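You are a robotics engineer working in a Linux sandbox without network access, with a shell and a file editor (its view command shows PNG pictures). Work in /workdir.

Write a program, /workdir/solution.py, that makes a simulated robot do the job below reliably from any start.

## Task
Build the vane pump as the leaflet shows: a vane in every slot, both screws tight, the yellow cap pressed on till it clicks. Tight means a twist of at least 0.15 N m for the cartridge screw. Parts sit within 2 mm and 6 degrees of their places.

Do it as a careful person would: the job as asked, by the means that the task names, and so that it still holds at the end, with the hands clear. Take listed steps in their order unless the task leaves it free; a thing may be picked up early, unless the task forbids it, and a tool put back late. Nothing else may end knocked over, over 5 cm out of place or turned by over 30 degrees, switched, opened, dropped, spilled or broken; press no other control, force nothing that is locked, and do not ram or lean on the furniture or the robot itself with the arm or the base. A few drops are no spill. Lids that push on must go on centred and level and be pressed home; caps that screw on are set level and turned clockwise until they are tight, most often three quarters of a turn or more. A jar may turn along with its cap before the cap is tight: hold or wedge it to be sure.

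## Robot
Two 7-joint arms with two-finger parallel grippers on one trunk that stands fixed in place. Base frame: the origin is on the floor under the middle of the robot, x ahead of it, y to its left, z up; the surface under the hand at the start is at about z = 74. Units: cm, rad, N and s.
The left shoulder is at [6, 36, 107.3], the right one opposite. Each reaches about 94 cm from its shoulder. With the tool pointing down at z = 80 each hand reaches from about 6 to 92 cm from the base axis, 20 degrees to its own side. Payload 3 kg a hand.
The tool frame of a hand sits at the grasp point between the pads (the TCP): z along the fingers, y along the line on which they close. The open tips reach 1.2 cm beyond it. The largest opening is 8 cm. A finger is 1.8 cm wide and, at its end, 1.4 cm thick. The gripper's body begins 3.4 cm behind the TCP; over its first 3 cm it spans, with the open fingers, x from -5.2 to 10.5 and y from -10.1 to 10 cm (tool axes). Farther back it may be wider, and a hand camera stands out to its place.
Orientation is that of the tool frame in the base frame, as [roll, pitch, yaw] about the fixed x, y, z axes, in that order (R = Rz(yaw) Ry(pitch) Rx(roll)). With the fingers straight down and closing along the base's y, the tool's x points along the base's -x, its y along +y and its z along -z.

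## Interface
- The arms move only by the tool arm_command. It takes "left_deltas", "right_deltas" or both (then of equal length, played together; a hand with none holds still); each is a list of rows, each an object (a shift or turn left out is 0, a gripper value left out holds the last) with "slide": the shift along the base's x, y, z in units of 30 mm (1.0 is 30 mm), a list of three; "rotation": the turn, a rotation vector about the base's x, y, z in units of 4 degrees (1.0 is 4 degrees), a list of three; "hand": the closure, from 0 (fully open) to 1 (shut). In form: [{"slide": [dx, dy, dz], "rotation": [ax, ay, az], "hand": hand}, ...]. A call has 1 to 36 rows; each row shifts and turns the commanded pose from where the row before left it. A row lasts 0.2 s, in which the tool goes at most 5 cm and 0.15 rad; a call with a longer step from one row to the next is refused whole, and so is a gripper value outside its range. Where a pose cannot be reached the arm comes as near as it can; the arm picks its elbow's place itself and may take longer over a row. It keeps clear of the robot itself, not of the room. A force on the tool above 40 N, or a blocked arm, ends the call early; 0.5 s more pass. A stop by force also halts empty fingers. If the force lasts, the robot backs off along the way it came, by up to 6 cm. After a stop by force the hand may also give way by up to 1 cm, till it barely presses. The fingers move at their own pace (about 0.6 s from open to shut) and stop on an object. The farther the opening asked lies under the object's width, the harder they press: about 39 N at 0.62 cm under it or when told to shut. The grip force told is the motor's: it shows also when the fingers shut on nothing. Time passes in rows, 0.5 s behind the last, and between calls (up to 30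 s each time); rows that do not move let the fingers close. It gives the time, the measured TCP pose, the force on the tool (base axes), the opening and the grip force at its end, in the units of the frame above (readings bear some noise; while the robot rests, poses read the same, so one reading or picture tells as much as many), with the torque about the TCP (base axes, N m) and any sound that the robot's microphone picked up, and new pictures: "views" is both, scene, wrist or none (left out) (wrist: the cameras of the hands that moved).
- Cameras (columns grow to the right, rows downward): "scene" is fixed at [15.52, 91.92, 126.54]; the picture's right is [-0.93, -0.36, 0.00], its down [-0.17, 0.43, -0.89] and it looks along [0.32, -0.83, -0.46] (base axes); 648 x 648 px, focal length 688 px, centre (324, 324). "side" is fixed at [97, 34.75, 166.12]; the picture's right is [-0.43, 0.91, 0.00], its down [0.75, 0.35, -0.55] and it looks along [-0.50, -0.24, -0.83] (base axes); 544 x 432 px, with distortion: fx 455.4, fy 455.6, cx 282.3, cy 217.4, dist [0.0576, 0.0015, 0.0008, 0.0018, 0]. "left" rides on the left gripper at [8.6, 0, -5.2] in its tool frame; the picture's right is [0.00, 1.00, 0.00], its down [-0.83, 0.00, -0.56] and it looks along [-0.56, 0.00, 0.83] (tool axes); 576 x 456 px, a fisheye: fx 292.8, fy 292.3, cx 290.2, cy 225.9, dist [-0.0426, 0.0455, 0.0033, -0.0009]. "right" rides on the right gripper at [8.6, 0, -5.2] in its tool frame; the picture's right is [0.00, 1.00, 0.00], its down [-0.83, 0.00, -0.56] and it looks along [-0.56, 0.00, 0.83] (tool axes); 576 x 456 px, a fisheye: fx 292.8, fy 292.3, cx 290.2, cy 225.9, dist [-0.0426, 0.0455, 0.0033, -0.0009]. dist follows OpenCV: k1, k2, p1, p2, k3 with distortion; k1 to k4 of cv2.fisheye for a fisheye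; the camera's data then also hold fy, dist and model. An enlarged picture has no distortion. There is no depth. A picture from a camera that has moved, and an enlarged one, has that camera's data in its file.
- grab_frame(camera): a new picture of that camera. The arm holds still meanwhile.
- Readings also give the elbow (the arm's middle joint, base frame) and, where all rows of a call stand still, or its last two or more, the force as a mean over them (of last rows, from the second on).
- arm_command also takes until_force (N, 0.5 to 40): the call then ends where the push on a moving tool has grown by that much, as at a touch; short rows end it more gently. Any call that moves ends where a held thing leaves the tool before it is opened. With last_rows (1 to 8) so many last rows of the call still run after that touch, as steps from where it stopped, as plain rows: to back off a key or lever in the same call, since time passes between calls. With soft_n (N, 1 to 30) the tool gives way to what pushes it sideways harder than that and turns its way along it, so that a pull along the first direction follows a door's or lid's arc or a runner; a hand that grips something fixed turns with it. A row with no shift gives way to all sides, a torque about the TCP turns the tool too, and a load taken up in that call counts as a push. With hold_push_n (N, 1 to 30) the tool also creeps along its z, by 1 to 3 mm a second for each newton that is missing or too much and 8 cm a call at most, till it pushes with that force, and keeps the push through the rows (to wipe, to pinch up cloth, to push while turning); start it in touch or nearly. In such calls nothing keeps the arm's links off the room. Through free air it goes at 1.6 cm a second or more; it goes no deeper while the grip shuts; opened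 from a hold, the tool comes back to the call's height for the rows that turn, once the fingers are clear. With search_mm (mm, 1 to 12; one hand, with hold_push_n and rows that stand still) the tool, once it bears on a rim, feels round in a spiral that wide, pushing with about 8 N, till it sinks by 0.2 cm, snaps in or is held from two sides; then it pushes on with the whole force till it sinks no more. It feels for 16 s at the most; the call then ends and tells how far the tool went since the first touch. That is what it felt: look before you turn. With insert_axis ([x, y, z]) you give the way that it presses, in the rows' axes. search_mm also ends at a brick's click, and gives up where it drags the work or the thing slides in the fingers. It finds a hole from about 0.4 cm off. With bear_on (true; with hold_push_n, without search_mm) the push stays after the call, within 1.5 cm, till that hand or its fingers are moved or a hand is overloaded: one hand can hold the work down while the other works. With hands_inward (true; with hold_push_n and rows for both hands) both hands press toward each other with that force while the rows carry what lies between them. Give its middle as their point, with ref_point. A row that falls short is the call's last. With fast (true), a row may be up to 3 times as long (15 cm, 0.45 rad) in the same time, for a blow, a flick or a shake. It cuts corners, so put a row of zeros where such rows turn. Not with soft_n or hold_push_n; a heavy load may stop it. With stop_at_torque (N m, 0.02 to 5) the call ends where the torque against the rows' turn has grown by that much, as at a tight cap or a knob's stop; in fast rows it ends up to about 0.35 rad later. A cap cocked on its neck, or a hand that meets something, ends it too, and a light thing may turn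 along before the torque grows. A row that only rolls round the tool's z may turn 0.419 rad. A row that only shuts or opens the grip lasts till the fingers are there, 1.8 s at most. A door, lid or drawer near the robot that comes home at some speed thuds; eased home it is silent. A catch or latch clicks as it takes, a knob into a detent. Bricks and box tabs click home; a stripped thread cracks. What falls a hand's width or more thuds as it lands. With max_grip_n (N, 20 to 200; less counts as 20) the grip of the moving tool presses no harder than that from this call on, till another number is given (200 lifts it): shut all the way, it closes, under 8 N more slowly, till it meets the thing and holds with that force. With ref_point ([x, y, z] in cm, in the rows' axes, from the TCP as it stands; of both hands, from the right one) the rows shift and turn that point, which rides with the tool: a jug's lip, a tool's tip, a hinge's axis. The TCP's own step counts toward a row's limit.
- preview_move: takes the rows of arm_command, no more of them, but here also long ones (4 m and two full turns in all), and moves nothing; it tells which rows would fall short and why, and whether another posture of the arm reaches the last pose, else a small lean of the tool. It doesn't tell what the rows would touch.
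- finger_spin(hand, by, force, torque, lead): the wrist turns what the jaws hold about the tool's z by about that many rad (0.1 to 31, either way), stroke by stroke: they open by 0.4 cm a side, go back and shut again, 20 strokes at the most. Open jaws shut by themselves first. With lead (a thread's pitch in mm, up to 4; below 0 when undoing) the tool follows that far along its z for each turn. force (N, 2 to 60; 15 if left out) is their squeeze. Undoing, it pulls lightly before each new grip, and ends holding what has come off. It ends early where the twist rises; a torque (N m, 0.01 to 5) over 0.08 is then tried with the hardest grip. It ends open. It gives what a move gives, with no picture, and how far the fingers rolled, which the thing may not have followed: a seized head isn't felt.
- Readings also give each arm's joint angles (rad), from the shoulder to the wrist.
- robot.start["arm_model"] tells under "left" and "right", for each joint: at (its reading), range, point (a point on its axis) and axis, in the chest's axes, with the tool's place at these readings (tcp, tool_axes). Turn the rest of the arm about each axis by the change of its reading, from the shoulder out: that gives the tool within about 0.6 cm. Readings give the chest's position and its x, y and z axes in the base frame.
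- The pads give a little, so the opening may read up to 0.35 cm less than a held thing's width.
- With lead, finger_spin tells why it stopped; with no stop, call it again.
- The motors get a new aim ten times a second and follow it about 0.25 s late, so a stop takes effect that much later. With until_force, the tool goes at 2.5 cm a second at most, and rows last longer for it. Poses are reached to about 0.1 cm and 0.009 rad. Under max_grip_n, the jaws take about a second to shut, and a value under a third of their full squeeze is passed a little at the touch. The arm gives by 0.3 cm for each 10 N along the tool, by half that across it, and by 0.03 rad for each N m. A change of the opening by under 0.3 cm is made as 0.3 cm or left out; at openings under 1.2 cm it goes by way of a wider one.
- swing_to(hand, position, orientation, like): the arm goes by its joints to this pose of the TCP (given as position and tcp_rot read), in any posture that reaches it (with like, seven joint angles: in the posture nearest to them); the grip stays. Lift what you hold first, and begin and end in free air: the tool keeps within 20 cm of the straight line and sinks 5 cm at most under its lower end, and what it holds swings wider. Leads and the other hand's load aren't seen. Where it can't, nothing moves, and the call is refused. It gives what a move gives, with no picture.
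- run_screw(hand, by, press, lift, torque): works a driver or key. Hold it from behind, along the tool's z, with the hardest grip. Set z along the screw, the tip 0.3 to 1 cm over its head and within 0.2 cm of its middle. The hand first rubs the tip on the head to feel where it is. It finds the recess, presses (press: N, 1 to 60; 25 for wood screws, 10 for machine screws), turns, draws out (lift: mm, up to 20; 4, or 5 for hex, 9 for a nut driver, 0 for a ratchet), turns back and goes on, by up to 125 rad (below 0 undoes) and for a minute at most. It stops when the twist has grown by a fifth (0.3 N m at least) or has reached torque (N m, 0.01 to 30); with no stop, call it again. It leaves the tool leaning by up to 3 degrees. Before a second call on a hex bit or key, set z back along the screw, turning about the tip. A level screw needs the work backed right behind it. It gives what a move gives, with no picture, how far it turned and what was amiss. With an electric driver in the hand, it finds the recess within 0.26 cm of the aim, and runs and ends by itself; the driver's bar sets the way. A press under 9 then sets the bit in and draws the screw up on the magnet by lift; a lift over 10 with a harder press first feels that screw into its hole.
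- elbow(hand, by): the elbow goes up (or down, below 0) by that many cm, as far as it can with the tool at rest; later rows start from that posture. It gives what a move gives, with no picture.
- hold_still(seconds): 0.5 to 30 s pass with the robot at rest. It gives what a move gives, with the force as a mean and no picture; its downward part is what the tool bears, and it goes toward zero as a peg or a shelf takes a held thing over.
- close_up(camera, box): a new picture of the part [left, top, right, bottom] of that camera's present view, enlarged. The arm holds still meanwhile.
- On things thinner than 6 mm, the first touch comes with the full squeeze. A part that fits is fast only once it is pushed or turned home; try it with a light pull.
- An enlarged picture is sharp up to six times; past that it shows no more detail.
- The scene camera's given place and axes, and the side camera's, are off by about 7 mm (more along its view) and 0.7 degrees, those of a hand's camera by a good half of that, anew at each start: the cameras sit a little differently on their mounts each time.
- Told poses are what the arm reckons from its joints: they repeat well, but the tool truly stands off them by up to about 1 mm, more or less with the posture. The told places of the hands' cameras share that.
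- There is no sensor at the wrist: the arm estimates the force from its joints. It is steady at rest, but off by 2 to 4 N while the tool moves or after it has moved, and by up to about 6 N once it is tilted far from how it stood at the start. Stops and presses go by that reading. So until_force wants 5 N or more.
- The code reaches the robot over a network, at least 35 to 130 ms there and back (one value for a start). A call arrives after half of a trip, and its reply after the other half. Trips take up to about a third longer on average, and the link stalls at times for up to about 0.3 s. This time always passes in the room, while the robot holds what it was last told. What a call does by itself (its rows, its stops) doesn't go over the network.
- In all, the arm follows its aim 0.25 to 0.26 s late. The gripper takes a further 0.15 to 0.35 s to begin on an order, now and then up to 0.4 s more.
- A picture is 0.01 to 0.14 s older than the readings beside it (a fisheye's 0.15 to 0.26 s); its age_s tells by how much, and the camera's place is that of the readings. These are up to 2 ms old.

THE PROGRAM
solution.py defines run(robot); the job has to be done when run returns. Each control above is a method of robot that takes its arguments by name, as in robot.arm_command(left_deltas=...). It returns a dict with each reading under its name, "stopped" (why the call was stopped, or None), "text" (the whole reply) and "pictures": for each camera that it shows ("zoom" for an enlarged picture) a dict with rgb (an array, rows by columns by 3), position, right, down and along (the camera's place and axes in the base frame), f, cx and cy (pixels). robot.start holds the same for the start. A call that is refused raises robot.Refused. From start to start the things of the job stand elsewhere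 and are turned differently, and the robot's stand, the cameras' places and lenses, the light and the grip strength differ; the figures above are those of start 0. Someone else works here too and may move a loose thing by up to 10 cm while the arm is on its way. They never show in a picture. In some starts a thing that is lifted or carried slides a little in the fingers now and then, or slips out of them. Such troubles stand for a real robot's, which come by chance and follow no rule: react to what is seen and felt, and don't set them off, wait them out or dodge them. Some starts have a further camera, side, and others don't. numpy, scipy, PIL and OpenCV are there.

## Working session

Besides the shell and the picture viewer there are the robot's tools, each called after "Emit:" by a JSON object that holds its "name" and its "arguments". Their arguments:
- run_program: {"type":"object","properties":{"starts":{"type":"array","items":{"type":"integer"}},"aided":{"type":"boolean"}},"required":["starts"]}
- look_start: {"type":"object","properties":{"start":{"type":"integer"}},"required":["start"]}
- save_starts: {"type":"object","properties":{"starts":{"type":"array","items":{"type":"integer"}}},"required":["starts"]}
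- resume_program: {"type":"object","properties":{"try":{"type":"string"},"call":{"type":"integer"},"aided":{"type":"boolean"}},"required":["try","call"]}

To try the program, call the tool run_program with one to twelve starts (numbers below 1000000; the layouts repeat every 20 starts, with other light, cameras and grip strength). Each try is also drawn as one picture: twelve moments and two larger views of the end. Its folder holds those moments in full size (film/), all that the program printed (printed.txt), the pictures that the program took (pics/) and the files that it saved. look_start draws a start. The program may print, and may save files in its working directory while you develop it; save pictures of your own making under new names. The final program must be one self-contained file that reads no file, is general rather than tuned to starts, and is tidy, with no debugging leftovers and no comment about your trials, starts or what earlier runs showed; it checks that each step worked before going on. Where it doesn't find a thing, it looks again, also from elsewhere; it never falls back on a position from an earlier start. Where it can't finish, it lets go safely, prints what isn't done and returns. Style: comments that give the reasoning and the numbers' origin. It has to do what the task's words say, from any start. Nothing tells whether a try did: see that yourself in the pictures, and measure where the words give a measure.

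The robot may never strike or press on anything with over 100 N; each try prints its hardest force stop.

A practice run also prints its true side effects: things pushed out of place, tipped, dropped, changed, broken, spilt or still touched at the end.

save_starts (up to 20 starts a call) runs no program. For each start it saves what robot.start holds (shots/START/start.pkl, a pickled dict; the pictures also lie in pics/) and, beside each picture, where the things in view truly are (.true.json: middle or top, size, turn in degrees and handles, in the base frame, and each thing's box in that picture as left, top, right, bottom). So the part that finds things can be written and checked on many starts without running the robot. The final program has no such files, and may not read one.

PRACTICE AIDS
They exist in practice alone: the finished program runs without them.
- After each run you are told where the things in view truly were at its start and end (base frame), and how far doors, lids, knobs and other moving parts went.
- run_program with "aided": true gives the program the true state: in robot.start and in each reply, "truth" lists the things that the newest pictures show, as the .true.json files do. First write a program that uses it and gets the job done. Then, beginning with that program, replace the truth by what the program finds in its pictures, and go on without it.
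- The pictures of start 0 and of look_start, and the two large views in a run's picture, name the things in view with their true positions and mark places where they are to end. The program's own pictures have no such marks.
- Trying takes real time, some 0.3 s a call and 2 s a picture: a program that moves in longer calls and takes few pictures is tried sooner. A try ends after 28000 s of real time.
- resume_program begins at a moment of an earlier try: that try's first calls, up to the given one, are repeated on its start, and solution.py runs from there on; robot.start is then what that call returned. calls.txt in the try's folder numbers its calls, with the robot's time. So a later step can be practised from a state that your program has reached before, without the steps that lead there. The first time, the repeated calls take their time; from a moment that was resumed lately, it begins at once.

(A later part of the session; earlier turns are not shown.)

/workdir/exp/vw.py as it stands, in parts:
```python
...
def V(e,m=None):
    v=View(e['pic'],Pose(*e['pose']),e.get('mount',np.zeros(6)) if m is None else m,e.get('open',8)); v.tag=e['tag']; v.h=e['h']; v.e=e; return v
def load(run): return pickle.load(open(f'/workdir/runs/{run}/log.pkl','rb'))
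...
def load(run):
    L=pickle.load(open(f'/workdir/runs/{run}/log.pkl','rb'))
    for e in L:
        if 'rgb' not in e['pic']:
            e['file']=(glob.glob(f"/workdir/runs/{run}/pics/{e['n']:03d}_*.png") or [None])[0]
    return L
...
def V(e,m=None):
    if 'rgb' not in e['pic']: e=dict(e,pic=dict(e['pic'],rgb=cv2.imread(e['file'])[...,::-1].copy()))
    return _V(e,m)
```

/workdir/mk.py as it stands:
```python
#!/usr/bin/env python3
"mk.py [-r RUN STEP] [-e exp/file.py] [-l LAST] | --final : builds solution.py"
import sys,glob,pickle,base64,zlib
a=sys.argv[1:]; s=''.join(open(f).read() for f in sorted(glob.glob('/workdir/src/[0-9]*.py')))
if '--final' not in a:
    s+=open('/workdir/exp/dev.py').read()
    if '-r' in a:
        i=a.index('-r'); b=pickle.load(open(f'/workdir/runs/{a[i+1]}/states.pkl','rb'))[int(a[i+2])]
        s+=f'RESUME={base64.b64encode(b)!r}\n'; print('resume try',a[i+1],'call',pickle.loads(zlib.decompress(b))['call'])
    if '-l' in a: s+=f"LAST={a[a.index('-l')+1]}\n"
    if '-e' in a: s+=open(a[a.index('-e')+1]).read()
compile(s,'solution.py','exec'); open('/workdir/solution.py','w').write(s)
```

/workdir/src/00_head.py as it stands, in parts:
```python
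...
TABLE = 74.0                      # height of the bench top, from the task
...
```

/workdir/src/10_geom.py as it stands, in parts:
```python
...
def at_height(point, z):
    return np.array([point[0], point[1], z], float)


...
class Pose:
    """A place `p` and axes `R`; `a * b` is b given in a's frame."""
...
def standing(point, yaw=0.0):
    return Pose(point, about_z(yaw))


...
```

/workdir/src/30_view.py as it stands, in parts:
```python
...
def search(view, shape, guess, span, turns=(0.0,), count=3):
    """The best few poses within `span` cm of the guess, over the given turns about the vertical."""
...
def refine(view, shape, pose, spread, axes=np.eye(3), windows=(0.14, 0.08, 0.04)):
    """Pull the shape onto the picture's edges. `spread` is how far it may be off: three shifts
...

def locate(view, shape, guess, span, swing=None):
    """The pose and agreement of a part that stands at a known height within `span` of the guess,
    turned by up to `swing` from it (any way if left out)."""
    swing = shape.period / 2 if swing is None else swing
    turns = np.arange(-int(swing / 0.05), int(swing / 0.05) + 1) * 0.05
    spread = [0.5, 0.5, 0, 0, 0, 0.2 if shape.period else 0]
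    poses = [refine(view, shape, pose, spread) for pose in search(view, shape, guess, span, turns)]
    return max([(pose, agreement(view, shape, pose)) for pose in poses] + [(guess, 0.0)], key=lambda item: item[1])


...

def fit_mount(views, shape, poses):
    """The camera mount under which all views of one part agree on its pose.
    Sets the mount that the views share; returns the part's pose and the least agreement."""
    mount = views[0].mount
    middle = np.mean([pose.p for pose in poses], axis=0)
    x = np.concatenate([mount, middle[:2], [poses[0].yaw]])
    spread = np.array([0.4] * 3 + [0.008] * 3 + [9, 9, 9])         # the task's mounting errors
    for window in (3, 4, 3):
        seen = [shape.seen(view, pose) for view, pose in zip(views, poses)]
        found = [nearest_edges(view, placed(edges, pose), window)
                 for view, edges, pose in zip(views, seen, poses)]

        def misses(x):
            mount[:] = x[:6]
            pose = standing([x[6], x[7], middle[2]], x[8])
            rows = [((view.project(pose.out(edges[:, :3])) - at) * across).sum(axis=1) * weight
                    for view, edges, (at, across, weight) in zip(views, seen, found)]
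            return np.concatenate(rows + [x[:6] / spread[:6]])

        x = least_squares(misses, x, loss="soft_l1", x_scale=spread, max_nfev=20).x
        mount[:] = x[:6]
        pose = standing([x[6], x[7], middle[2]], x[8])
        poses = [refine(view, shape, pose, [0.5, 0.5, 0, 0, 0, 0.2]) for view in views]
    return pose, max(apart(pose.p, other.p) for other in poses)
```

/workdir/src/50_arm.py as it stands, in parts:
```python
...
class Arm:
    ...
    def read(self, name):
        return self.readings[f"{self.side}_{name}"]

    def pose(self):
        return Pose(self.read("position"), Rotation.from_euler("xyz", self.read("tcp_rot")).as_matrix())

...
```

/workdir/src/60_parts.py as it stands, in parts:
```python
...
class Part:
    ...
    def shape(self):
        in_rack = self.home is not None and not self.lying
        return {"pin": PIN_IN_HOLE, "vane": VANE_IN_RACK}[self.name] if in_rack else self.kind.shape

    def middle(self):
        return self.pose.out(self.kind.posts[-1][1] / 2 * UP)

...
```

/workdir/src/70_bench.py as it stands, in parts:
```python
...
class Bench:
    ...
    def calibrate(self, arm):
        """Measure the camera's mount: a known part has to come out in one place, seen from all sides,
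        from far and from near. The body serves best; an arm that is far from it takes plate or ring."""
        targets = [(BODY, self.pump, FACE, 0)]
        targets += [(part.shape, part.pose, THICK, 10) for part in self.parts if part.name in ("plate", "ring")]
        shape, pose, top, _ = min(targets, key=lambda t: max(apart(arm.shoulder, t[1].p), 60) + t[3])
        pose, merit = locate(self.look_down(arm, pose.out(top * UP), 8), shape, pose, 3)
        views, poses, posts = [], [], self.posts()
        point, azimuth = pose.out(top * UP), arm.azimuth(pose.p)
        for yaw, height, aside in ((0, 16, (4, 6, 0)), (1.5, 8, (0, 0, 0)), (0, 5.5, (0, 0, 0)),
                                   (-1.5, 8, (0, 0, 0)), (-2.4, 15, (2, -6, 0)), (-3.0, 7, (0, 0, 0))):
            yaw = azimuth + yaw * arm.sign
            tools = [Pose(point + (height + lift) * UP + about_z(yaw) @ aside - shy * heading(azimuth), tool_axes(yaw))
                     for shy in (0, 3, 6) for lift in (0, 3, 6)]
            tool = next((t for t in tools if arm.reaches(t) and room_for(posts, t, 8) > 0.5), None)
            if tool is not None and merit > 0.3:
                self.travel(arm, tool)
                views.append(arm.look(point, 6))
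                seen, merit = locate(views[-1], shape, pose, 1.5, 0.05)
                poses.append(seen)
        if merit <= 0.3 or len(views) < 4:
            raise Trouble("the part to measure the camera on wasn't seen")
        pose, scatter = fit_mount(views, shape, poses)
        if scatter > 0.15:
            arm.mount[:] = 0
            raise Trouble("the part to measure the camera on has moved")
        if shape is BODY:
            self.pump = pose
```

```bash
cd /workdir && cat summ.py && python3 summ.py && cat see.py && cat exp/vw.py && ls runs
```

```text
import json,glob,pickle
import numpy as np
for s in range(20):
    d={}
    for f in glob.glob(f'shots/{s}/pics/*.true.json'):
        for t in json.load(open(f))['things']:
            d[(t['name'],tuple(t['centre']))]=t
    print('start',s)
    v=[k[1] for k in d if k[0]=='vane']
    for k,t in sorted(d.items()):
        if k[0]!='vane': print('   ',t['name'],t['centre'],t['size'],t['yaw'],t['tilt'], {a:b for a,b in t.items() if a not in('name','centre','size','yaw','tilt','box','foot_top_z')})
    print('    vanes',len(v),sorted(v)[0],sorted(v)[-1])
    st=pickle.load(open(f'shots/{s}/start.pkl','rb'))
    print('   ',st['left_position'],st['right_position'],st['chest position'] if 'chest position' in st else '', list(st['pictures']))
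print(st.keys())
print({k:v for k,v in st.items() if k!='pictures'})
print({k:{a:(b if a!='rgb' else b.shape) for a,b in v.items()} for k,v in st['pictures'].items()})
start 0
    cam ring [64.2, -28.0, 75.1] [8.8, 8.8, 2.2] -172.0 0 {}
    locating pin [37.0, -12.8, 76.5] [0.8, 0.8, 3.8] -90.0 0 {}
    locating pin [37.0, -8.4, 76.5] [0.8, 0.8, 3.8] -90.0 0 {}
    pressure plate [59.9, 2.6, 75.1] [8.8, 8.8, 2.2] -74.0 0 {}
    slotted rotor [35.2, 7.3, 75.1] [5.4, 5.4, 2.2] -154.0 0 {}
    vane pump body [47.1, 15.4, 77.9] [15.6, 9.8, 7.8] 96.0 0 {}
    vanes 10 (38.0, 27.6, 75.6) (47.0, 44.4, 75.6)
    [44.17, 35.44, 100.48] [48.48, 1.42, 104.35] [-0.01, -0.01, 107.3] ['scene', 'right', 'left', 'side']
start 1
    cam ring [59.8, -4.4, 75.1] [8.8, 8.8, 2.2] -120.0 0 {}
    locating pin [42.0, -7.8, 76.5] [0.8, 0.8, 3.8] -90.0 0 {}
    locating pin [42.0, -3.4, 76.5] [0.8, 0.8, 3.8] -90.0 0 {}
    pressure plate [75.9, -14.2, 75.1] [8.8, 8.8, 2.2] 36.0 0 {}
    slotted rotor [44.1, 13.7, 75.1] [5.4, 5.4, 2.2] 96.0 0 {}
    vane pump body [60.5, 20.1, 77.9] [15.6, 9.8, 7.8] -178.0 0 {}
    vanes 10 (43.0, 32.6, 75.6) (52.0, 49.4, 75.6)
    [45.4, 42.65, 102.63] [59.88, 1.0, 106.12] [-0.01, 0.0, 107.31] ['scene', 'right', 'left', 'side']
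start 2
    cam ring [33.1, -0.5, 75.1] [8.8, 8.8, 2.2] -3.0 0 {}
    locating pin [37.0, -22.8, 76.5] [0.8, 0.8, 3.8] -90.0 0 {}
    locating pin [37.0, -18.4, 76.5] [0.8, 0.8, 3.8] -90.0 0 {}
    pressure plate [47.2, -18.1, 75.1] [8.8, 8.8, 2.2] 122.0 0 {}
    slotted rotor [51.9, 39.9, 75.1] [5.4, 5.4, 2.2] 18.0 0 {}
    vane pump body [56.2, 1.7, 77.9] [15.6, 9.8, 7.8] 35.0 0 {}
    vanes 10 (38.0, 17.6, 75.6) (47.0, 34.4, 75.6)
    [48.74, 42.02, 105.85] [48.06, -6.69, 101.71] [0.02, -0.0, 107.31] ['scene', 'right', 'left', 'side']
start 3
    cam ring [58.5, -33.7, 75.1] [8.8, 8.8, 2.2] -153.0 0 {}
    locating pin [32.0, -22.8, 76.5] [0.8, 0.8, 3.8] -90.0 0 {}
    locating pin [32.0, -18.4, 76.5] [0.8, 0.8, 3.8] -90.0 0 {}
    pressure plate [56.1, -15.6, 75.1] [8.8, 8.8, 2.2] -110.0 0 {}
    slotted rotor [54.0, 15.0, 75.1] [5.4, 5.4, 2.2] -4.0 0 {}
    vane pump body [38.1, 1.6, 77.9] [15.6, 9.8, 7.8] -20.0 0 {}
    vanes 10 (33.0, 17.6, 75.6) (42.0, 34.4, 75.6)
    [53.18, 36.46, 107.86] [48.22, -5.3, 102.41] [-0.01, -0.01, 107.29] ['scene', 'right', 'left', 'side']
start 4
    cam ring [25.6, 4.2, 75.1] [8.8, 8.8, 2.2] -110.0 0 {}
    locating pin [32.0, -12.8, 76.5] [0.8, 0.8, 3.8] -90.0 0 {}
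    locating pin [32.0, -8.4, 76.5] [0.8, 0.8, 3.8] -90.0 0 {}
    pressure plate [53.9, -16.0, 75.1] [8.8, 8.8, 2.2] 119.0 0 {}
    slotted rotor [30.2, 22.3, 75.1] [5.4, 5.4, 2.2] -87.0 0 {}
    vane pump body [44.3, 6.8, 77.9] [15.6, 9.8, 7.8] 73.0 0 {}
    vanes 10 (33.0, 27.6, 75.6) (42.0, 44.4, 75.6)
    [40.29, 36.72, 109.35] [55.53, 0.25, 110.62] [0.0, -0.0, 107.29] ['scene', 'right', 'left', 'side']
start 5
    cam ring [73.2, 5.0, 75.1] [8.8, 8.8, 2.2] 86.0 0 {}
    locating pin [57.0, -22.8, 76.5] [0.8, 0.8, 3.8] -90.0 0 {}
    locating pin [57.0, -18.4, 76.5] [0.8, 0.8, 3.8] -90.0 0 {}
    pressure plate [76.0, -22.3, 75.1] [8.8, 8.8, 2.2] -84.0 0 {}
    slotted rotor [49.3, 19.7, 75.1] [5.4, 5.4, 2.2] -116.0 0 {}
    vane pump body [60.2, 1.1, 77.9] [15.6, 9.8, 7.8] 99.0 0 {}
    vanes 10 (58.0, 17.6, 75.6) (67.0, 34.4, 75.6)
    [53.13, 33.18, 109.4] [62.58, -20.93, 110.57] [0.01, 0.01, 107.3] ['scene', 'right', 'left', 'side']
start 6
    cam ring [65.2, -33.1, 75.1] [8.8, 8.8, 2.2] 110.0 0 {}
    locating pin [32.0, -17.8, 76.5] [0.8, 0.8, 3.8] -90.0 0 {}
    locating pin [32.0, -13.4, 76.5] [0.8, 0.8, 3.8] -90.0 0 {}
    pressure plate [45.5, -10.9, 75.1] [8.8, 8.8, 2.2] -38.0 0 {}
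    slotted rotor [39.7, 46.3, 75.1] [5.4, 5.4, 2.2] -122.0 0 {}
    vane pump body [41.4, 9.1, 77.9] [15.6, 9.8, 7.8] 140.0 0 {}
    vanes 10 (33.0, 22.6, 75.6) (42.0, 39.4, 75.6)
    [46.21, 46.78, 109.16] [40.85, 4.22, 110.79] [0.01, 0.01, 107.3] ['scene', 'right', 'left', 'side']
start 7
    cam ring [44.5, -6.0, 75.1] [8.8, 8.8, 2.2] -39.0 0 {}
    locating pin [32.0, -12.8, 76.5] [0.8, 0.8, 3.8] -90.0 0 {}
    locating pin [32.0, -8.4, 76.5] [0.8, 0.8, 3.8] -90.0 0 {}
    pressure plate [57.8, 11.6, 75.1] [8.8, 8.8, 2.2] 42.0 0 {}
    slotted rotor [55.7, 30.0, 75.1] [5.4, 5.4, 2.2] 112.0 0 {}
    vane pump body [45.0, 10.0, 77.9] [15.6, 9.8, 7.8] -90.0 0 {}
    vanes 10 (33.0, 27.6, 75.6) (42.0, 44.4, 75.6)
    [38.75, 34.44, 103.81] [48.55, 0.88, 103.17] [-0.0, 0.0, 107.29] ['scene', 'right', 'left', 'side']
start 8
    cam ring [63.2, 6.4, 75.1] [8.8, 8.8, 2.2] -116.0 0 {}
    locating pin [42.0, -27.8, 76.5] [0.8, 0.8, 3.8] -90.0 0 {}
    locating pin [42.0, -23.4, 76.5] [0.8, 0.8, 3.8] -90.0 0 {}
    pressure plate [58.0, -17.9, 75.1] [8.8, 8.8, 2.2] -9.0 0 {}
    slotted rotor [43.2, -5.3, 75.1] [5.4, 5.4, 2.2] 112.0 0 {}
    vane pump body [62.7, 24.9, 77.9] [15.6, 9.8, 7.8] 151.0 0 {}
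    vanes 10 (43.0, 12.6, 75.6) (52.0, 29.4, 75.6)
    [53.24, 35.51, 102.79] [48.34, -4.24, 100.58] [-0.01, 0.0, 107.3] ['scene', 'right', 'left', 'side']
start 9
    cam ring [55.8, -28.5, 75.1] [8.8, 8.8, 2.2] -78.0 0 {}
    locating pin [47.0, -32.8, 76.5] [0.8, 0.8, 3.8] -90.0 0 {}
    locating pin [47.0, -28.4, 76.5] [0.8, 0.8, 3.8] -90.0 0 {}
    pressure plate [70.8, -25.0, 75.1] [8.8, 8.8, 2.2] 73.0 0 {}
    slotted rotor [57.5, 30.6, 75.1] [5.4, 5.4, 2.2] 47.0 0 {}
    vane pump body [64.6, -7.7, 77.9] [15.6, 9.8, 7.8] 151.0 0 {}
    vanes 10 (48.0, 7.6, 75.6) (57.0, 24.4, 75.6)
    [49.86, 18.56, 110.14] [57.06, -18.17, 104.92] [0.0, -0.01, 107.28] ['scene', 'right', 'left', 'side']
start 10
    cam ring [33.4, 6.8, 75.1] [8.8, 8.8, 2.2] 21.0 0 {}
    locating pin [32.0, -17.8, 76.5] [0.8, 0.8, 3.8] -90.0 0 {}
    locating pin [32.0, -13.4, 76.5] [0.8, 0.8, 3.8] -90.0 0 {}
    pressure plate [54.3, -21.5, 75.1] [8.8, 8.8, 2.2] -53.0 0 {}
    slotted rotor [63.3, 46.6, 75.1] [5.4, 5.4, 2.2] 50.0 0 {}
    vane pump body [49.5, -2.5, 77.9] [15.6, 9.8, 7.8] -3.0 0 {}
    vanes 10 (33.0, 22.6, 75.6) (42.0, 39.4, 75.6)
    [43.37, 38.56, 102.81] [57.65, -1.16, 100.84] [-0.0, -0.0, 107.29] ['scene', 'right', 'left', 'side']
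start 11
    cam ring [42.9, -11.8, 75.1] [8.8, 8.8, 2.2] -52.0 0 {}
    locating pin [42.0, -27.8, 76.5] [0.8, 0.8, 3.8] -90.0 0 {}
    locating pin [42.0, -23.4, 76.5] [0.8, 0.8, 3.8] -90.0 0 {}
    pressure plate [57.7, -20.0, 75.1] [8.8, 8.8, 2.2] 17.0 0 {}
    slotted rotor [60.5, 10.9, 75.1] [5.4, 5.4, 2.2] -172.0 0 {}
    vane pump body [58.8, -2.6, 77.9] [15.6, 9.8, 7.8] -3.0 0 {}
    vanes 10 (43.0, 12.6, 75.6) (52.0, 29.4, 75.6)
    [52.63, 20.6, 110.55] [62.01, -14.79, 104.39] [-0.01, -0.0, 107.29] ['scene', 'right', 'left', 'side']
start 12
    cam ring [67.0, -12.9, 75.1] [8.8, 8.8, 2.2] -6.0 0 {}
    locating pin [57.0, -22.8, 76.5] [0.8, 0.8, 3.8] -90.0 0 {}
    locating pin [57.0, -18.4, 76.5] [0.8, 0.8, 3.8] -90.0 0 {}
    pressure plate [80.5, -18.5, 75.1] [8.8, 8.8, 2.2] -44.0 0 {}
    slotted rotor [78.1, 1.5, 75.1] [5.4, 5.4, 2.2] 73.0 0 {}
    vane pump body [59.6, 4.4, 77.9] [15.6, 9.8, 7.8] -151.0 0 {}
    vanes 10 (58.0, 17.6, 75.6) (67.0, 34.4, 75.6)
    [48.43, 20.44, 110.57] [50.6, -11.89, 107.82] [-0.0, 0.02, 107.29] ['scene', 'right', 'left', 'side']
start 13
    cam ring [40.6, -15.0, 75.1] [8.8, 8.8, 2.2] -87.0 0 {}
    locating pin [32.0, -17.8, 76.5] [0.8, 0.8, 3.8] -90.0 0 {}
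    locating pin [32.0, -13.4, 76.5] [0.8, 0.8, 3.8] -90.0 0 {}
    pressure plate [53.4, -11.1, 75.1] [8.8, 8.8, 2.2] 67.0 0 {}
    slotted rotor [54.6, 48.8, 75.1] [5.4, 5.4, 2.2] 40.0 0 {}
    vane pump body [49.8, 5.1, 77.9] [15.6, 9.8, 7.8] 81.0 0 {}
    vanes 10 (33.0, 22.6, 75.6) (42.0, 39.4, 75.6)
    [47.39, 47.32, 106.67] [66.2, 0.52, 104.67] [0.0, 0.0, 107.31] ['scene', 'right', 'left', 'side']
start 14
    cam ring [52.2, -2.1, 75.1] [8.8, 8.8, 2.2] -88.0 0 {}
    locating pin [42.0, -12.8, 76.5] [0.8, 0.8, 3.8] -90.0 0 {}
    locating pin [42.0, -8.4, 76.5] [0.8, 0.8, 3.8] -90.0 0 {}
    pressure plate [67.8, -7.2, 75.1] [8.8, 8.8, 2.2] -172.0 0 {}
    slotted rotor [41.4, 13.9, 75.1] [5.4, 5.4, 2.2] 36.0 0 {}
    vane pump body [64.1, 20.2, 77.9] [15.6, 9.8, 7.8] 10.0 0 {}
    vanes 10 (43.0, 27.6, 75.6) (52.0, 44.4, 75.6)
    [43.84, 41.65, 100.35] [58.72, -3.85, 110.78] [-0.01, -0.03, 107.29] ['scene', 'right', 'left', 'side']
start 15
    cam ring [50.2, -24.3, 75.1] [8.8, 8.8, 2.2] 88.0 0 {}
    locating pin [32.0, -37.8, 76.5] [0.8, 0.8, 3.8] -90.0 0 {}
    locating pin [32.0, -33.4, 76.5] [0.8, 0.8, 3.8] -90.0 0 {}
    pressure plate [60.8, -55.0, 75.1] [8.8, 8.8, 2.2] 89.0 0 {}
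    slotted rotor [52.4, 20.2, 75.1] [5.4, 5.4, 2.2] -98.0 0 {}
    vane pump body [33.0, -13.3, 77.9] [15.6, 9.8, 7.8] 33.0 0 {}
    vanes 10 (33.0, 2.6, 75.6) (42.0, 19.4, 75.6)
    [48.9, 24.06, 109.38] [52.6, -18.04, 104.36] [-0.01, 0.0, 107.29] ['scene', 'right', 'left', 'side']
start 16
    cam ring [62.4, -20.7, 75.1] [8.8, 8.8, 2.2] -138.0 0 {}
    locating pin [52.0, -27.8, 76.5] [0.8, 0.8, 3.8] -90.0 0 {}
    locating pin [52.0, -23.4, 76.5] [0.8, 0.8, 3.8] -90.0 0 {}
    pressure plate [76.4, -15.8, 75.1] [8.8, 8.8, 2.2] 76.0 0 {}
    slotted rotor [72.9, 15.8, 75.1] [5.4, 5.4, 2.2] -22.0 0 {}
    vane pump body [56.2, 0.7, 77.9] [15.6, 9.8, 7.8] -21.0 0 {}
    vanes 10 (53.0, 12.6, 75.6) (62.0, 29.4, 75.6)
    [58.54, 26.32, 108.5] [59.03, -22.42, 109.82] [0.0, 0.01, 107.31] ['scene', 'right', 'left', 'side']
start 17
    cam ring [44.5, -22.0, 75.1] [8.8, 8.8, 2.2] 174.0 0 {}
    locating pin [32.0, -22.8, 76.5] [0.8, 0.8, 3.8] -90.0 0 {}
    locating pin [32.0, -18.4, 76.5] [0.8, 0.8, 3.8] -90.0 0 {}
    pressure plate [55.6, -7.7, 75.1] [8.8, 8.8, 2.2] 174.0 0 {}
    slotted rotor [29.3, 4.6, 75.1] [5.4, 5.4, 2.2] -41.0 0 {}
    vane pump body [50.2, 8.5, 77.9] [15.6, 9.8, 7.8] 172.0 0 {}
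    vanes 10 (33.0, 17.6, 75.6) (42.0, 34.4, 75.6)
    [42.81, 34.93, 109.57] [61.21, -16.99, 106.65] [0.0, -0.0, 107.29] ['scene', 'right', 'left', 'side']
start 18
    cam ring [65.1, -18.3, 75.1] [8.8, 8.8, 2.2] 63.0 0 {}
    locating pin [47.0, -32.8, 76.5] [0.8, 0.8, 3.8] -90.0 0 {}
    locating pin [47.0, -28.4, 76.5] [0.8, 0.8, 3.8] -90.0 0 {}
    pressure plate [57.6, -31.4, 75.1] [8.8, 8.8, 2.2] -88.0 0 {}
    slotted rotor [46.9, 34.8, 75.1] [5.4, 5.4, 2.2] 164.0 0 {}
    vane pump body [60.2, -2.9, 77.9] [15.6, 9.8, 7.8] 15.0 0 {}
    vanes 10 (48.0, 7.6, 75.6) (57.0, 24.4, 75.6)
    [52.91, 31.33, 103.28] [49.99, -17.56, 102.73] [0.01, -0.0, 107.31] ['scene', 'right', 'left', 'side']
start 19
    cam ring [46.9, 1.5, 75.1] [8.8, 8.8, 2.2] -27.0 0 {}
    locating pin [47.0, -22.8, 76.5] [0.8, 0.8, 3.8] -90.0 0 {}
    locating pin [47.0, -18.4, 76.5] [0.8, 0.8, 3.8] -90.0 0 {}
    pressure plate [69.4, -26.4, 75.1] [8.8, 8.8, 2.2] -24.0 0 {}
    slotted rotor [70.0, 28.9, 75.1] [5.4, 5.4, 2.2] -12.0 0 {}
    vane pump body [67.2, 4.7, 77.9] [15.6, 9.8, 7.8] -56.0 0 {}
    vanes 10 (48.0, 17.6, 75.6) (57.0, 34.4, 75.6)
    [49.59, 31.6, 110.71] [66.84, -11.77, 106.12] [0.0, -0.01, 107.3] ['scene', 'right', 'left', 'side']
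dict_keys(['stopped', 'text', 'time_s', 'left_position', 'left_tcp_rot', 'left_ft_force', 'left_ft_torque', 'left_opening', 'left_gripper_force', 'left_joint angles', 'left_elbow', 'right_position', 'right_tcp_rot', 'right_ft_force', 'right_ft_torque', 'right_opening', 'right_gripper_force', 'right_joint angles', 'right_elbow', 'chest position', 'chest axes', 'pictures', 'arm_model'])
{'stopped': None, 'text': 'time_s: 0.0\nleft_position: [49.59, 31.6, 110.71]\nleft_tcp_rot: [-3.141, 0.0, -3.141]\nleft_ft_force: [0.0, 0.0, 0.0]\nleft_ft_torque: [0.0, 0.0, 0.0]\nleft_opening: 8.0\nleft_gripper_force: 0.0\nleft_joint angles: [0.04, -0.358, 0.054, 2.354, 0.021, 1.145, 0.084]\nleft_elbow: [2.59, 35.7, 139.8]\nright_position: [66.84, -11.77, 106.12]\nright_tcp_rot: [-3.141, -0.002, 3.14]\nright_ft_force: [0.0, 0.0, 0.0]\nright_ft_torque: [0.0, 0.0, 0.0]\nright_opening: 8.0\nright_gripper_force: 0.1\nright_joint angles: [0.305, 0.337, 0.086, 1.642, -0.03, 1.166, 0.398]\nright_elbow: [23.11, -29.91, 134.41]\nchest position: [0.0, -0.01, 107.3]\nchest axes: [[1.0, 0.0, 0.0], [0.0, 1.0, 0.0], [0.0, 0.0, 1.0]]', 'time_s': 0.0, 'left_position': [49.59, 31.6, 110.71], 'left_tcp_rot': [-3.141, 0.0, -3.141], 'left_ft_force': [0.0, 0.0, 0.0], 'left_ft_torque': [0.0, 0.0, 0.0], 'left_opening': 8.0, 'left_gripper_force': 0.0, 'left_joint angles': [0.04, -0.358, 0.054, 2.354, 0.021, 1.145, 0.084], 'left_elbow': [2.59, 35.7, 139.8], 'right_position': [66.84, -11.77, 106.12], 'right_tcp_rot': [-3.141, -0.002, 3.14], 'right_ft_force': [0.0, 0.0, 0.0], 'right_ft_torque': [0.0, 0.0, 0.0], 'right_opening': 8.0, 'right_gripper_force': 0.1, 'right_joint angles': [0.305, 0.337, 0.086, 1.642, -0.03, 1.166, 0.398], 'right_elbow': [23.11, -29.91, 134.41], 'chest position': [0.0, -0.01, 107.3], 'chest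 axes': [[1.0, 0.0, 0.0], [0.0, 1.0, 0.0], [0.0, 0.0, 1.0]], 'arm_model': {'left': {'at': [0.04049, -0.35832, 0.05445, 2.35462, 0.02112, 1.14529, 0.08308], 'range': [[-2.86234, 2.86234], [-1.72788, 1.72788], [-2.86234, 2.86234], [0.10472, 3.03687], [-2.86234, 2.86234], [-0.57596, 3.12414], [-3.64774, 2.07694]], 'point': [[6.0, 36.0, 0.0], [6.0, 36.0, 0.0], [-5.08, 36.45, 29.59], [2.61, 35.69, 32.48], [40.85, 32.34, 24.13], [40.85, 32.34, 24.13], [49.61, 31.61, 13.43]], 'axis': [[0.0, 0.0, -1.0], [0.0405, 0.9992, 0.0], [0.3505, -0.0142, -0.9365], [0.0913, 0.9956, 0.0191], [-0.9076, 0.0753, 0.4131], [0.0826, 0.9966, -0.0002], [0.0004, 0.0002, 1.0]], 'slides': [False, False, False, False, False, False, False], 'tcp': [49.61, 31.61, 3.43], 'tool_axes': [[-1.0, -0.0003, 0.0004], [-0.0003, 1.0, -0.0002], [-0.0004, -0.0002, -1.0]]}, 'right': {'at': [0.30543, 0.33615, 0.085, 1.64201, -0.02967, 1.1664, 0.39881], 'range': [[-2.86234, 2.86234], [-1.72788, 1.72788], [-2.86234, 2.86234], [0.10472, 3.03687], [-2.86234, 2.86234], [-0.57596, 3.12414], [-3.64774, 2.07694]], 'point': [[6.0, -36.0, 0.0], [6.0, -36.0, 0.0], [15.94, -32.87, 29.83], [23.13, -29.86, 27.12], [58.75, -15.17, 19.53], [58.75, -15.17, 19.53], [66.85, -11.76, 8.82]], 'axis': [[0.0, 0.0, 1.0], [-0.3008, 0.9537, 0.0], [0.3146, 0.0992, 0.944], [-0.3761, 0.9262, 0.028], [0.847, 0.3559, -0.395], [-0.3871, 0.922, 0.0007], [-0.0018, 0.0, -1.0]], 'slides': [False, False, False, False, False, False, False], 'tcp': [66.83, -11.76, -1.18], 'tool_axes': [[-1.0, 0.0012, 0.0018], [0.0012, 1.0, 0.0], [-0.0018, 0.0, -1.0]]}}}
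{'scene': {'position': array([ 17.59,  71.18, 117.57]), 'right': array([-0.8664, -0.4993,  0.    ]), 'down': array([-0.1942,  0.3371, -0.9212]), 'along': array([ 0.46  , -0.7982, -0.389 ]), 'f': 681.0, 'cx': 324.0, 'cy': 324.0, 'age_s': 0.026, 'rgb': (648, 648, 3)}, 'right': {'position': array([ 58.25, -11.92, 111.39]), 'right': array([9.e-04, 1.e+00, 8.e-04]), 'down': array([ 0.8271, -0.0012,  0.5621]), 'along': array([ 5.621e-01,  1.000e-04, -8.271e-01]), 'f': 292.8, 'cx': 290.2, 'cy': 225.9, 'fy': 292.3, 'dist': array([-0.0426,  0.0455,  0.0033, -0.0009]), 'model': 'fisheye', 'age_s': 0.233, 'rgb': (456, 576, 3)}, 'left': {'position': array([ 40.99,  31.65, 115.93]), 'right': array([-6.e-04,  1.e+00,  8.e-04]), 'down': array([8.263e-01, 1.000e-04, 5.632e-01]), 'along': array([ 0.5632,  0.001 , -0.8263]), 'f': 292.8, 'cx': 290.2, 'cy': 225.9, 'fy': 292.3, 'dist': array([-0.0426,  0.0455,  0.0033, -0.0009]), 'model': 'fisheye', 'age_s': 0.204, 'rgb': (456, 576, 3)}, 'side': {'position': array([ 22.89,   6.26, 175.55]), 'right': array([-0.1522, -0.9884,  0.    ]), 'down': array([-0.9514,  0.1465, -0.2707]), 'along': array([ 0.2676, -0.0412, -0.9627]), 'f': 488.2, 'cx': 282.3, 'cy': 217.4, 'fy': 488.4, 'dist': array([0.0576, 0.0015, 0.0008, 0.0018, 0.    ]), 'model': 'radial', 'age_s': 0.017, 'rgb': (432, 544, 3)}}
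#!/usr/bin/env python3
"see.py RUN COLS SIZE n1 n2 a-b ... : logged pictures with their fits -> m1.png (red guess with -g)"
exec(open('/workdir/exp/vw.py').read())
a=[x for x in sys.argv[1:] if x not in('-g','-n')]; L=load(a[0]); N=[]
for x in a[3:]: N+=range(int(x.split('-')[0]),int(x.split('-')[-1])+1)
ims=[]
for e in L:
    if e['n'] in N:
        v=V(e); im=draw(v,txt=str(e['n'])+' '+' '.join(f'{f[3]:.2f}' for f in e['fits']))
        for sh,g,p,q in e['fits'] if '-n' not in sys.argv else ():
            if sh in globals():
                if '-g' in sys.argv: draw(v,globals()[sh],Pose(*g),im=im,col=(255,0,0))
                draw(v,globals()[sh],Pose(*p),im=im)
        ims.append(im)
show(ims,int(a[1]),size=int(a[2]))
import sys,pickle,glob,time,os
for f in sorted(glob.glob('/workdir/src/[0-9]*.py')): exec(compile(open(f).read(),f,'exec'))
np.set_printoptions(precision=3,suppress=True,linewidth=170)
MR=np.array([-.407,.08,.285,.0048,.0011,.0037])
def V(e,m=None):
    v=View(e['pic'],Pose(*e['pose']),e.get('mount',np.zeros(6)) if m is None else m,e.get('open',8)); v.tag=e['tag']; v.h=e['h']; v.e=e; return v
def load(run): return pickle.load(open(f'/workdir/runs/{run}/log.pkl','rb'))
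def show(ims,cols,f='/workdir/m1.png',size=None):
    if size: ims=[cv2.resize(i,(size,size*i.shape[0]//i.shape[1]),interpolation=cv2.INTER_AREA) for i in ims]
    h=max(i.shape[0] for i in ims);w=max(i.shape[1] for i in ims)
    M=np.zeros((h*((len(ims)+cols-1)//cols),w*cols,3),np.uint8)
    for k,i in enumerate(ims): M[k//cols*h:k//cols*h+i.shape[0],k%cols*w:k%cols*w+i.shape[1]]=i if i.ndim==3 else i[...,None]
    cv2.imwrite(f,M[...,::-1])
def draw(v,shape=None,pose=None,txt='',gam=.75,im=None,col=(0,255,0)):
    if im is None: im=(255*(v.rgb/255.)**gam).astype(np.uint8)
    if shape is not None:
        for u in v.project(pose.out(shape.seen(v,pose)[:,:3])): cv2.circle(im,(int(u[0]*16),int(u[1]*16)),20,col,-1,cv2.LINE_AA,4)
    cv2.putText(im,txt,(5,24),0,.8,(255,255,0),2)
    return im
def load(run):
    L=pickle.load(open(f'/workdir/runs/{run}/log.pkl','rb'))
    for e in L:
        if 'rgb' not in e['pic']:
            e['file']=(glob.glob(f"/workdir/runs/{run}/pics/{e['n']:03d}_*.png") or [None])[0]
    return L
_V=V
def V(e,m=None):
    if 'rgb' not in e['pic']: e=dict(e,pic=dict(e['pic'],rgb=cv2.imread(e['file'])[...,::-1].copy()))
    return _V(e,m)
002_start0
003_start0
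004_start0
005_start0
006_start0
007_start0
008_start0
009_start0
010_start0
010_start1
010_start2
010_start3
010_start4
010_start5
010_start6
010_start7
010_start8
010_start9
011_start0
012_start3
```

View /workdir/start0/pics/000_scene.png

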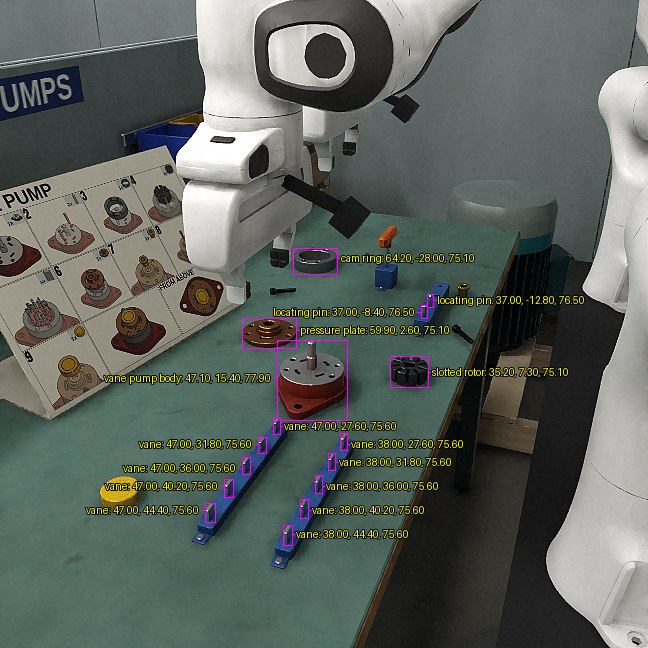

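View /workdir/start0/pics/000_side.png

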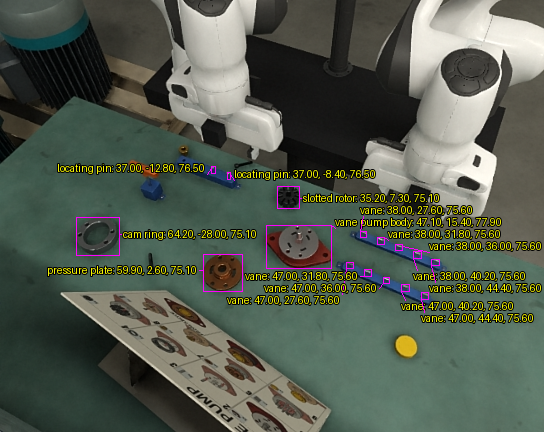

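```bash
cd /workdir && python3 - <<'E'
import re
p='src/30_view.py'; s=open(p).read()
s=s.replace('''def locate(view, shape, guess, span, swing=None):
    """The pose and agreement of a part that stands at a known height within `span` of the guess,
    turned by up to `swing` from it (any way if left out)."""
    swing = shape.period / 2 if swing is None else swing
    turns = np.arange(-int(swing / 0.05), int(swing / 0.05) + 1) * 0.05
    spread = [0.5, 0.5, 0, 0, 0, 0.2 if shape.period else 0]
    poses = [refine(view, shape, pose, spread) for pose in search(view, shape, guess, span, turns)]
''','''def locate(view, shape, guess, span, swing=None, rise=0.0):
    """The pose and agreement of a part within `span` of the guess, turned by up to `swing` from it
    (any way if left out). It is at the guess's height, or with `rise` about that much off it."""
    swing = shape.period / 2 if swing is None else swing
    turns = np.arange(-int(swing / 0.05), int(swing / 0.05) + 1) * 0.05
    spread = [0.5, 0.5, rise, rise / 30, rise / 30, 0.2 if shape.period else 0]
    windows = (0.25, 0.2, 0.14, 0.08, 0.04) if rise else (0.14, 0.08, 0.04)
    poses = [refine(view, shape, pose, spread, windows=windows) for pose in search(view, shape, guess, span, turns)]
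''')
s=s.replace('''def fit_mount(views, shape, poses):
    """The camera mount under which all views of one part agree on its pose.
''','''def fit_mount(views, shape, poses):
    """The camera mount under which all views of one part on the bench agree on its pose.
''')
s=s.replace("standing([x[6], x[7], middle[2]], x[8])","standing([x[6], x[7], TABLE], x[8])")
open(p,'w').write(s)
p='src/70_bench.py'; s=open(p).read()
s=s.replace("shape, pose, 3)\n","shape, pose, 3, rise=0.5)\n        pose = standing(at_height(pose.p, TABLE), pose.yaw)\n")
s=s.replace("locate(views[-1], shape, pose, 1.5, 0.05)","locate(views[-1], shape, pose, 1.5, 0.05, rise=0.5)")
s=s.replace("merit > 0.3:","merit > 0.4:").replace("merit <= 0.3 or","merit <= 0.4 or")
open(p,'w').write(s)
E
cat > exp/t4.py <<'E'
exec(open('/workdir/exp/vw.py').read())
L=load('012_start3')
for e in L:
    for sh,g,p,q in e['fits']:
        v=V(e); t=time.time(); r=locate(v,globals()[sh],Pose(*g),3,rise=.5); print(e['n'],sh,q,r[0].p,np.degrees(r[0].yaw),r[1],time.time()-t)
L=load('011_start0')
for e in L:
    if 9<=e['n']<=15 or 1:
        print(e['n'],e['tag'],end='; ')
E
python3 exp/t4.py; ./mk.py -l 8
```

```text
[ WARN:0@0.289] global loadsave.cpp:275 findDecoder imread_(''): can't open/read file: check file path/integrity
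Traceback (most recent call last):
  File "/workdir/exp/t4.py", line 5, in <module>
    v=V(e); t=time.time(); r=locate(v,globals()[sh],Pose(*g),3,rise=.5); print(e['n'],sh,q,r[0].p,np.degrees(r[0].yaw),r[1],time.time()-t)
  File "<string>", line 28, in V
TypeError: 'NoneType' object is not subscriptable
```

Emit:
{"name": "run_program", "arguments": {"starts": [3]}}

```text
start 3: the program ran to its end; ended at 162 s after 98 calls; force stops 0; side effects: vp dowel1 is still touched; picture: runs/013_start3/film.png
truly, at the start (base frame, cm): vane pump body middle [38.1, 1.6, 77.9], turned -20.0 degrees; locating pin middle [32.0, -18.4, 76.5], turned -90.0 degrees; locating pin middle [32.0, -22.8, 76.5], turned -90.0 degrees; cam ring middle [58.5, -33.7, 75.1], turned -153.0 degrees; slotted rotor middle [54.0, 15.0, 75.1], turned -4.0 degrees; vane middle [33.0, 17.6, 75.6], turned -90.0 degrees; vane middle [33.0, 21.8, 75.6], turned -90.0 degrees; vane middle [33.0, 26.0, 75.6], turned -90.0 degrees; vane middle [33.0, 30.2, 75.6], turned -90.0 degrees; vane middle [33.0, 34.4, 75.6], turned -90.0 degrees; vane middle [42.0, 17.6, 75.6], turned -90.0 degrees; vane middle [42.0, 21.8, 75.6], turned -90.0 degrees; vane middle [42.0, 26.0, 75.6], turned -90.0 degrees; vane middle [42.0, 30.2, 75.6], turned -90.0 degrees; vane middle [42.0, 34.4, 75.6], turned -90.0 degrees; pressure plate middle [56.1, -15.6, 75.1], turned -110.0 degrees
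truly, at the end (base frame, cm): vane pump body middle [38.1, 1.6, 77.9], turned -20.0 degrees; locating pin middle [35.5, -0.1, 83.5], turned -123.0 degrees; locating pin middle [32.0, -22.8, 76.5], turned -90.0 degrees; cam ring middle [58.5, -33.7, 75.1], turned -153.0 degrees; slotted rotor middle [54.0, 15.0, 75.1], turned -4.0 degrees; vane middle [33.0, 17.6, 75.6], turned -90.0 degrees; vane middle [33.0, 21.8, 75.6], turned -90.0 degrees; vane middle [33.0, 26.0, 75.6], turned -90.0 degrees; vane middle [33.0, 30.2, 75.6], turned -90.0 degrees; vane middle [33.0, 34.4, 75.6], turned -90.0 degrees; vane middle [42.0, 17.6, 75.6], turned -90.0 degrees; vane middle [42.0, 21.8, 75.6], turned -90.0 degrees; vane middle [42.0, 26.0, 75.6], turned -90.0 degrees; vane middle [42.0, 30.2, 75.6], turned -90.0 degrees; vane middle [42.0, 34.4, 75.6], turned -90.0 degrees; pressure plate middle [56.1, -15.6, 75.1], turned -110.0 degrees
FAILED  plan, held, turned)
    ~~~~~~~~~~~^^^^^^^^^^^^^^^^^^^^^^^^^^
  File "solution.py", line 1147, in insert
    raise Trouble(f"the {part.name} doesn't go in")
<run_path>.Trouble: the pin doesn't go in
```

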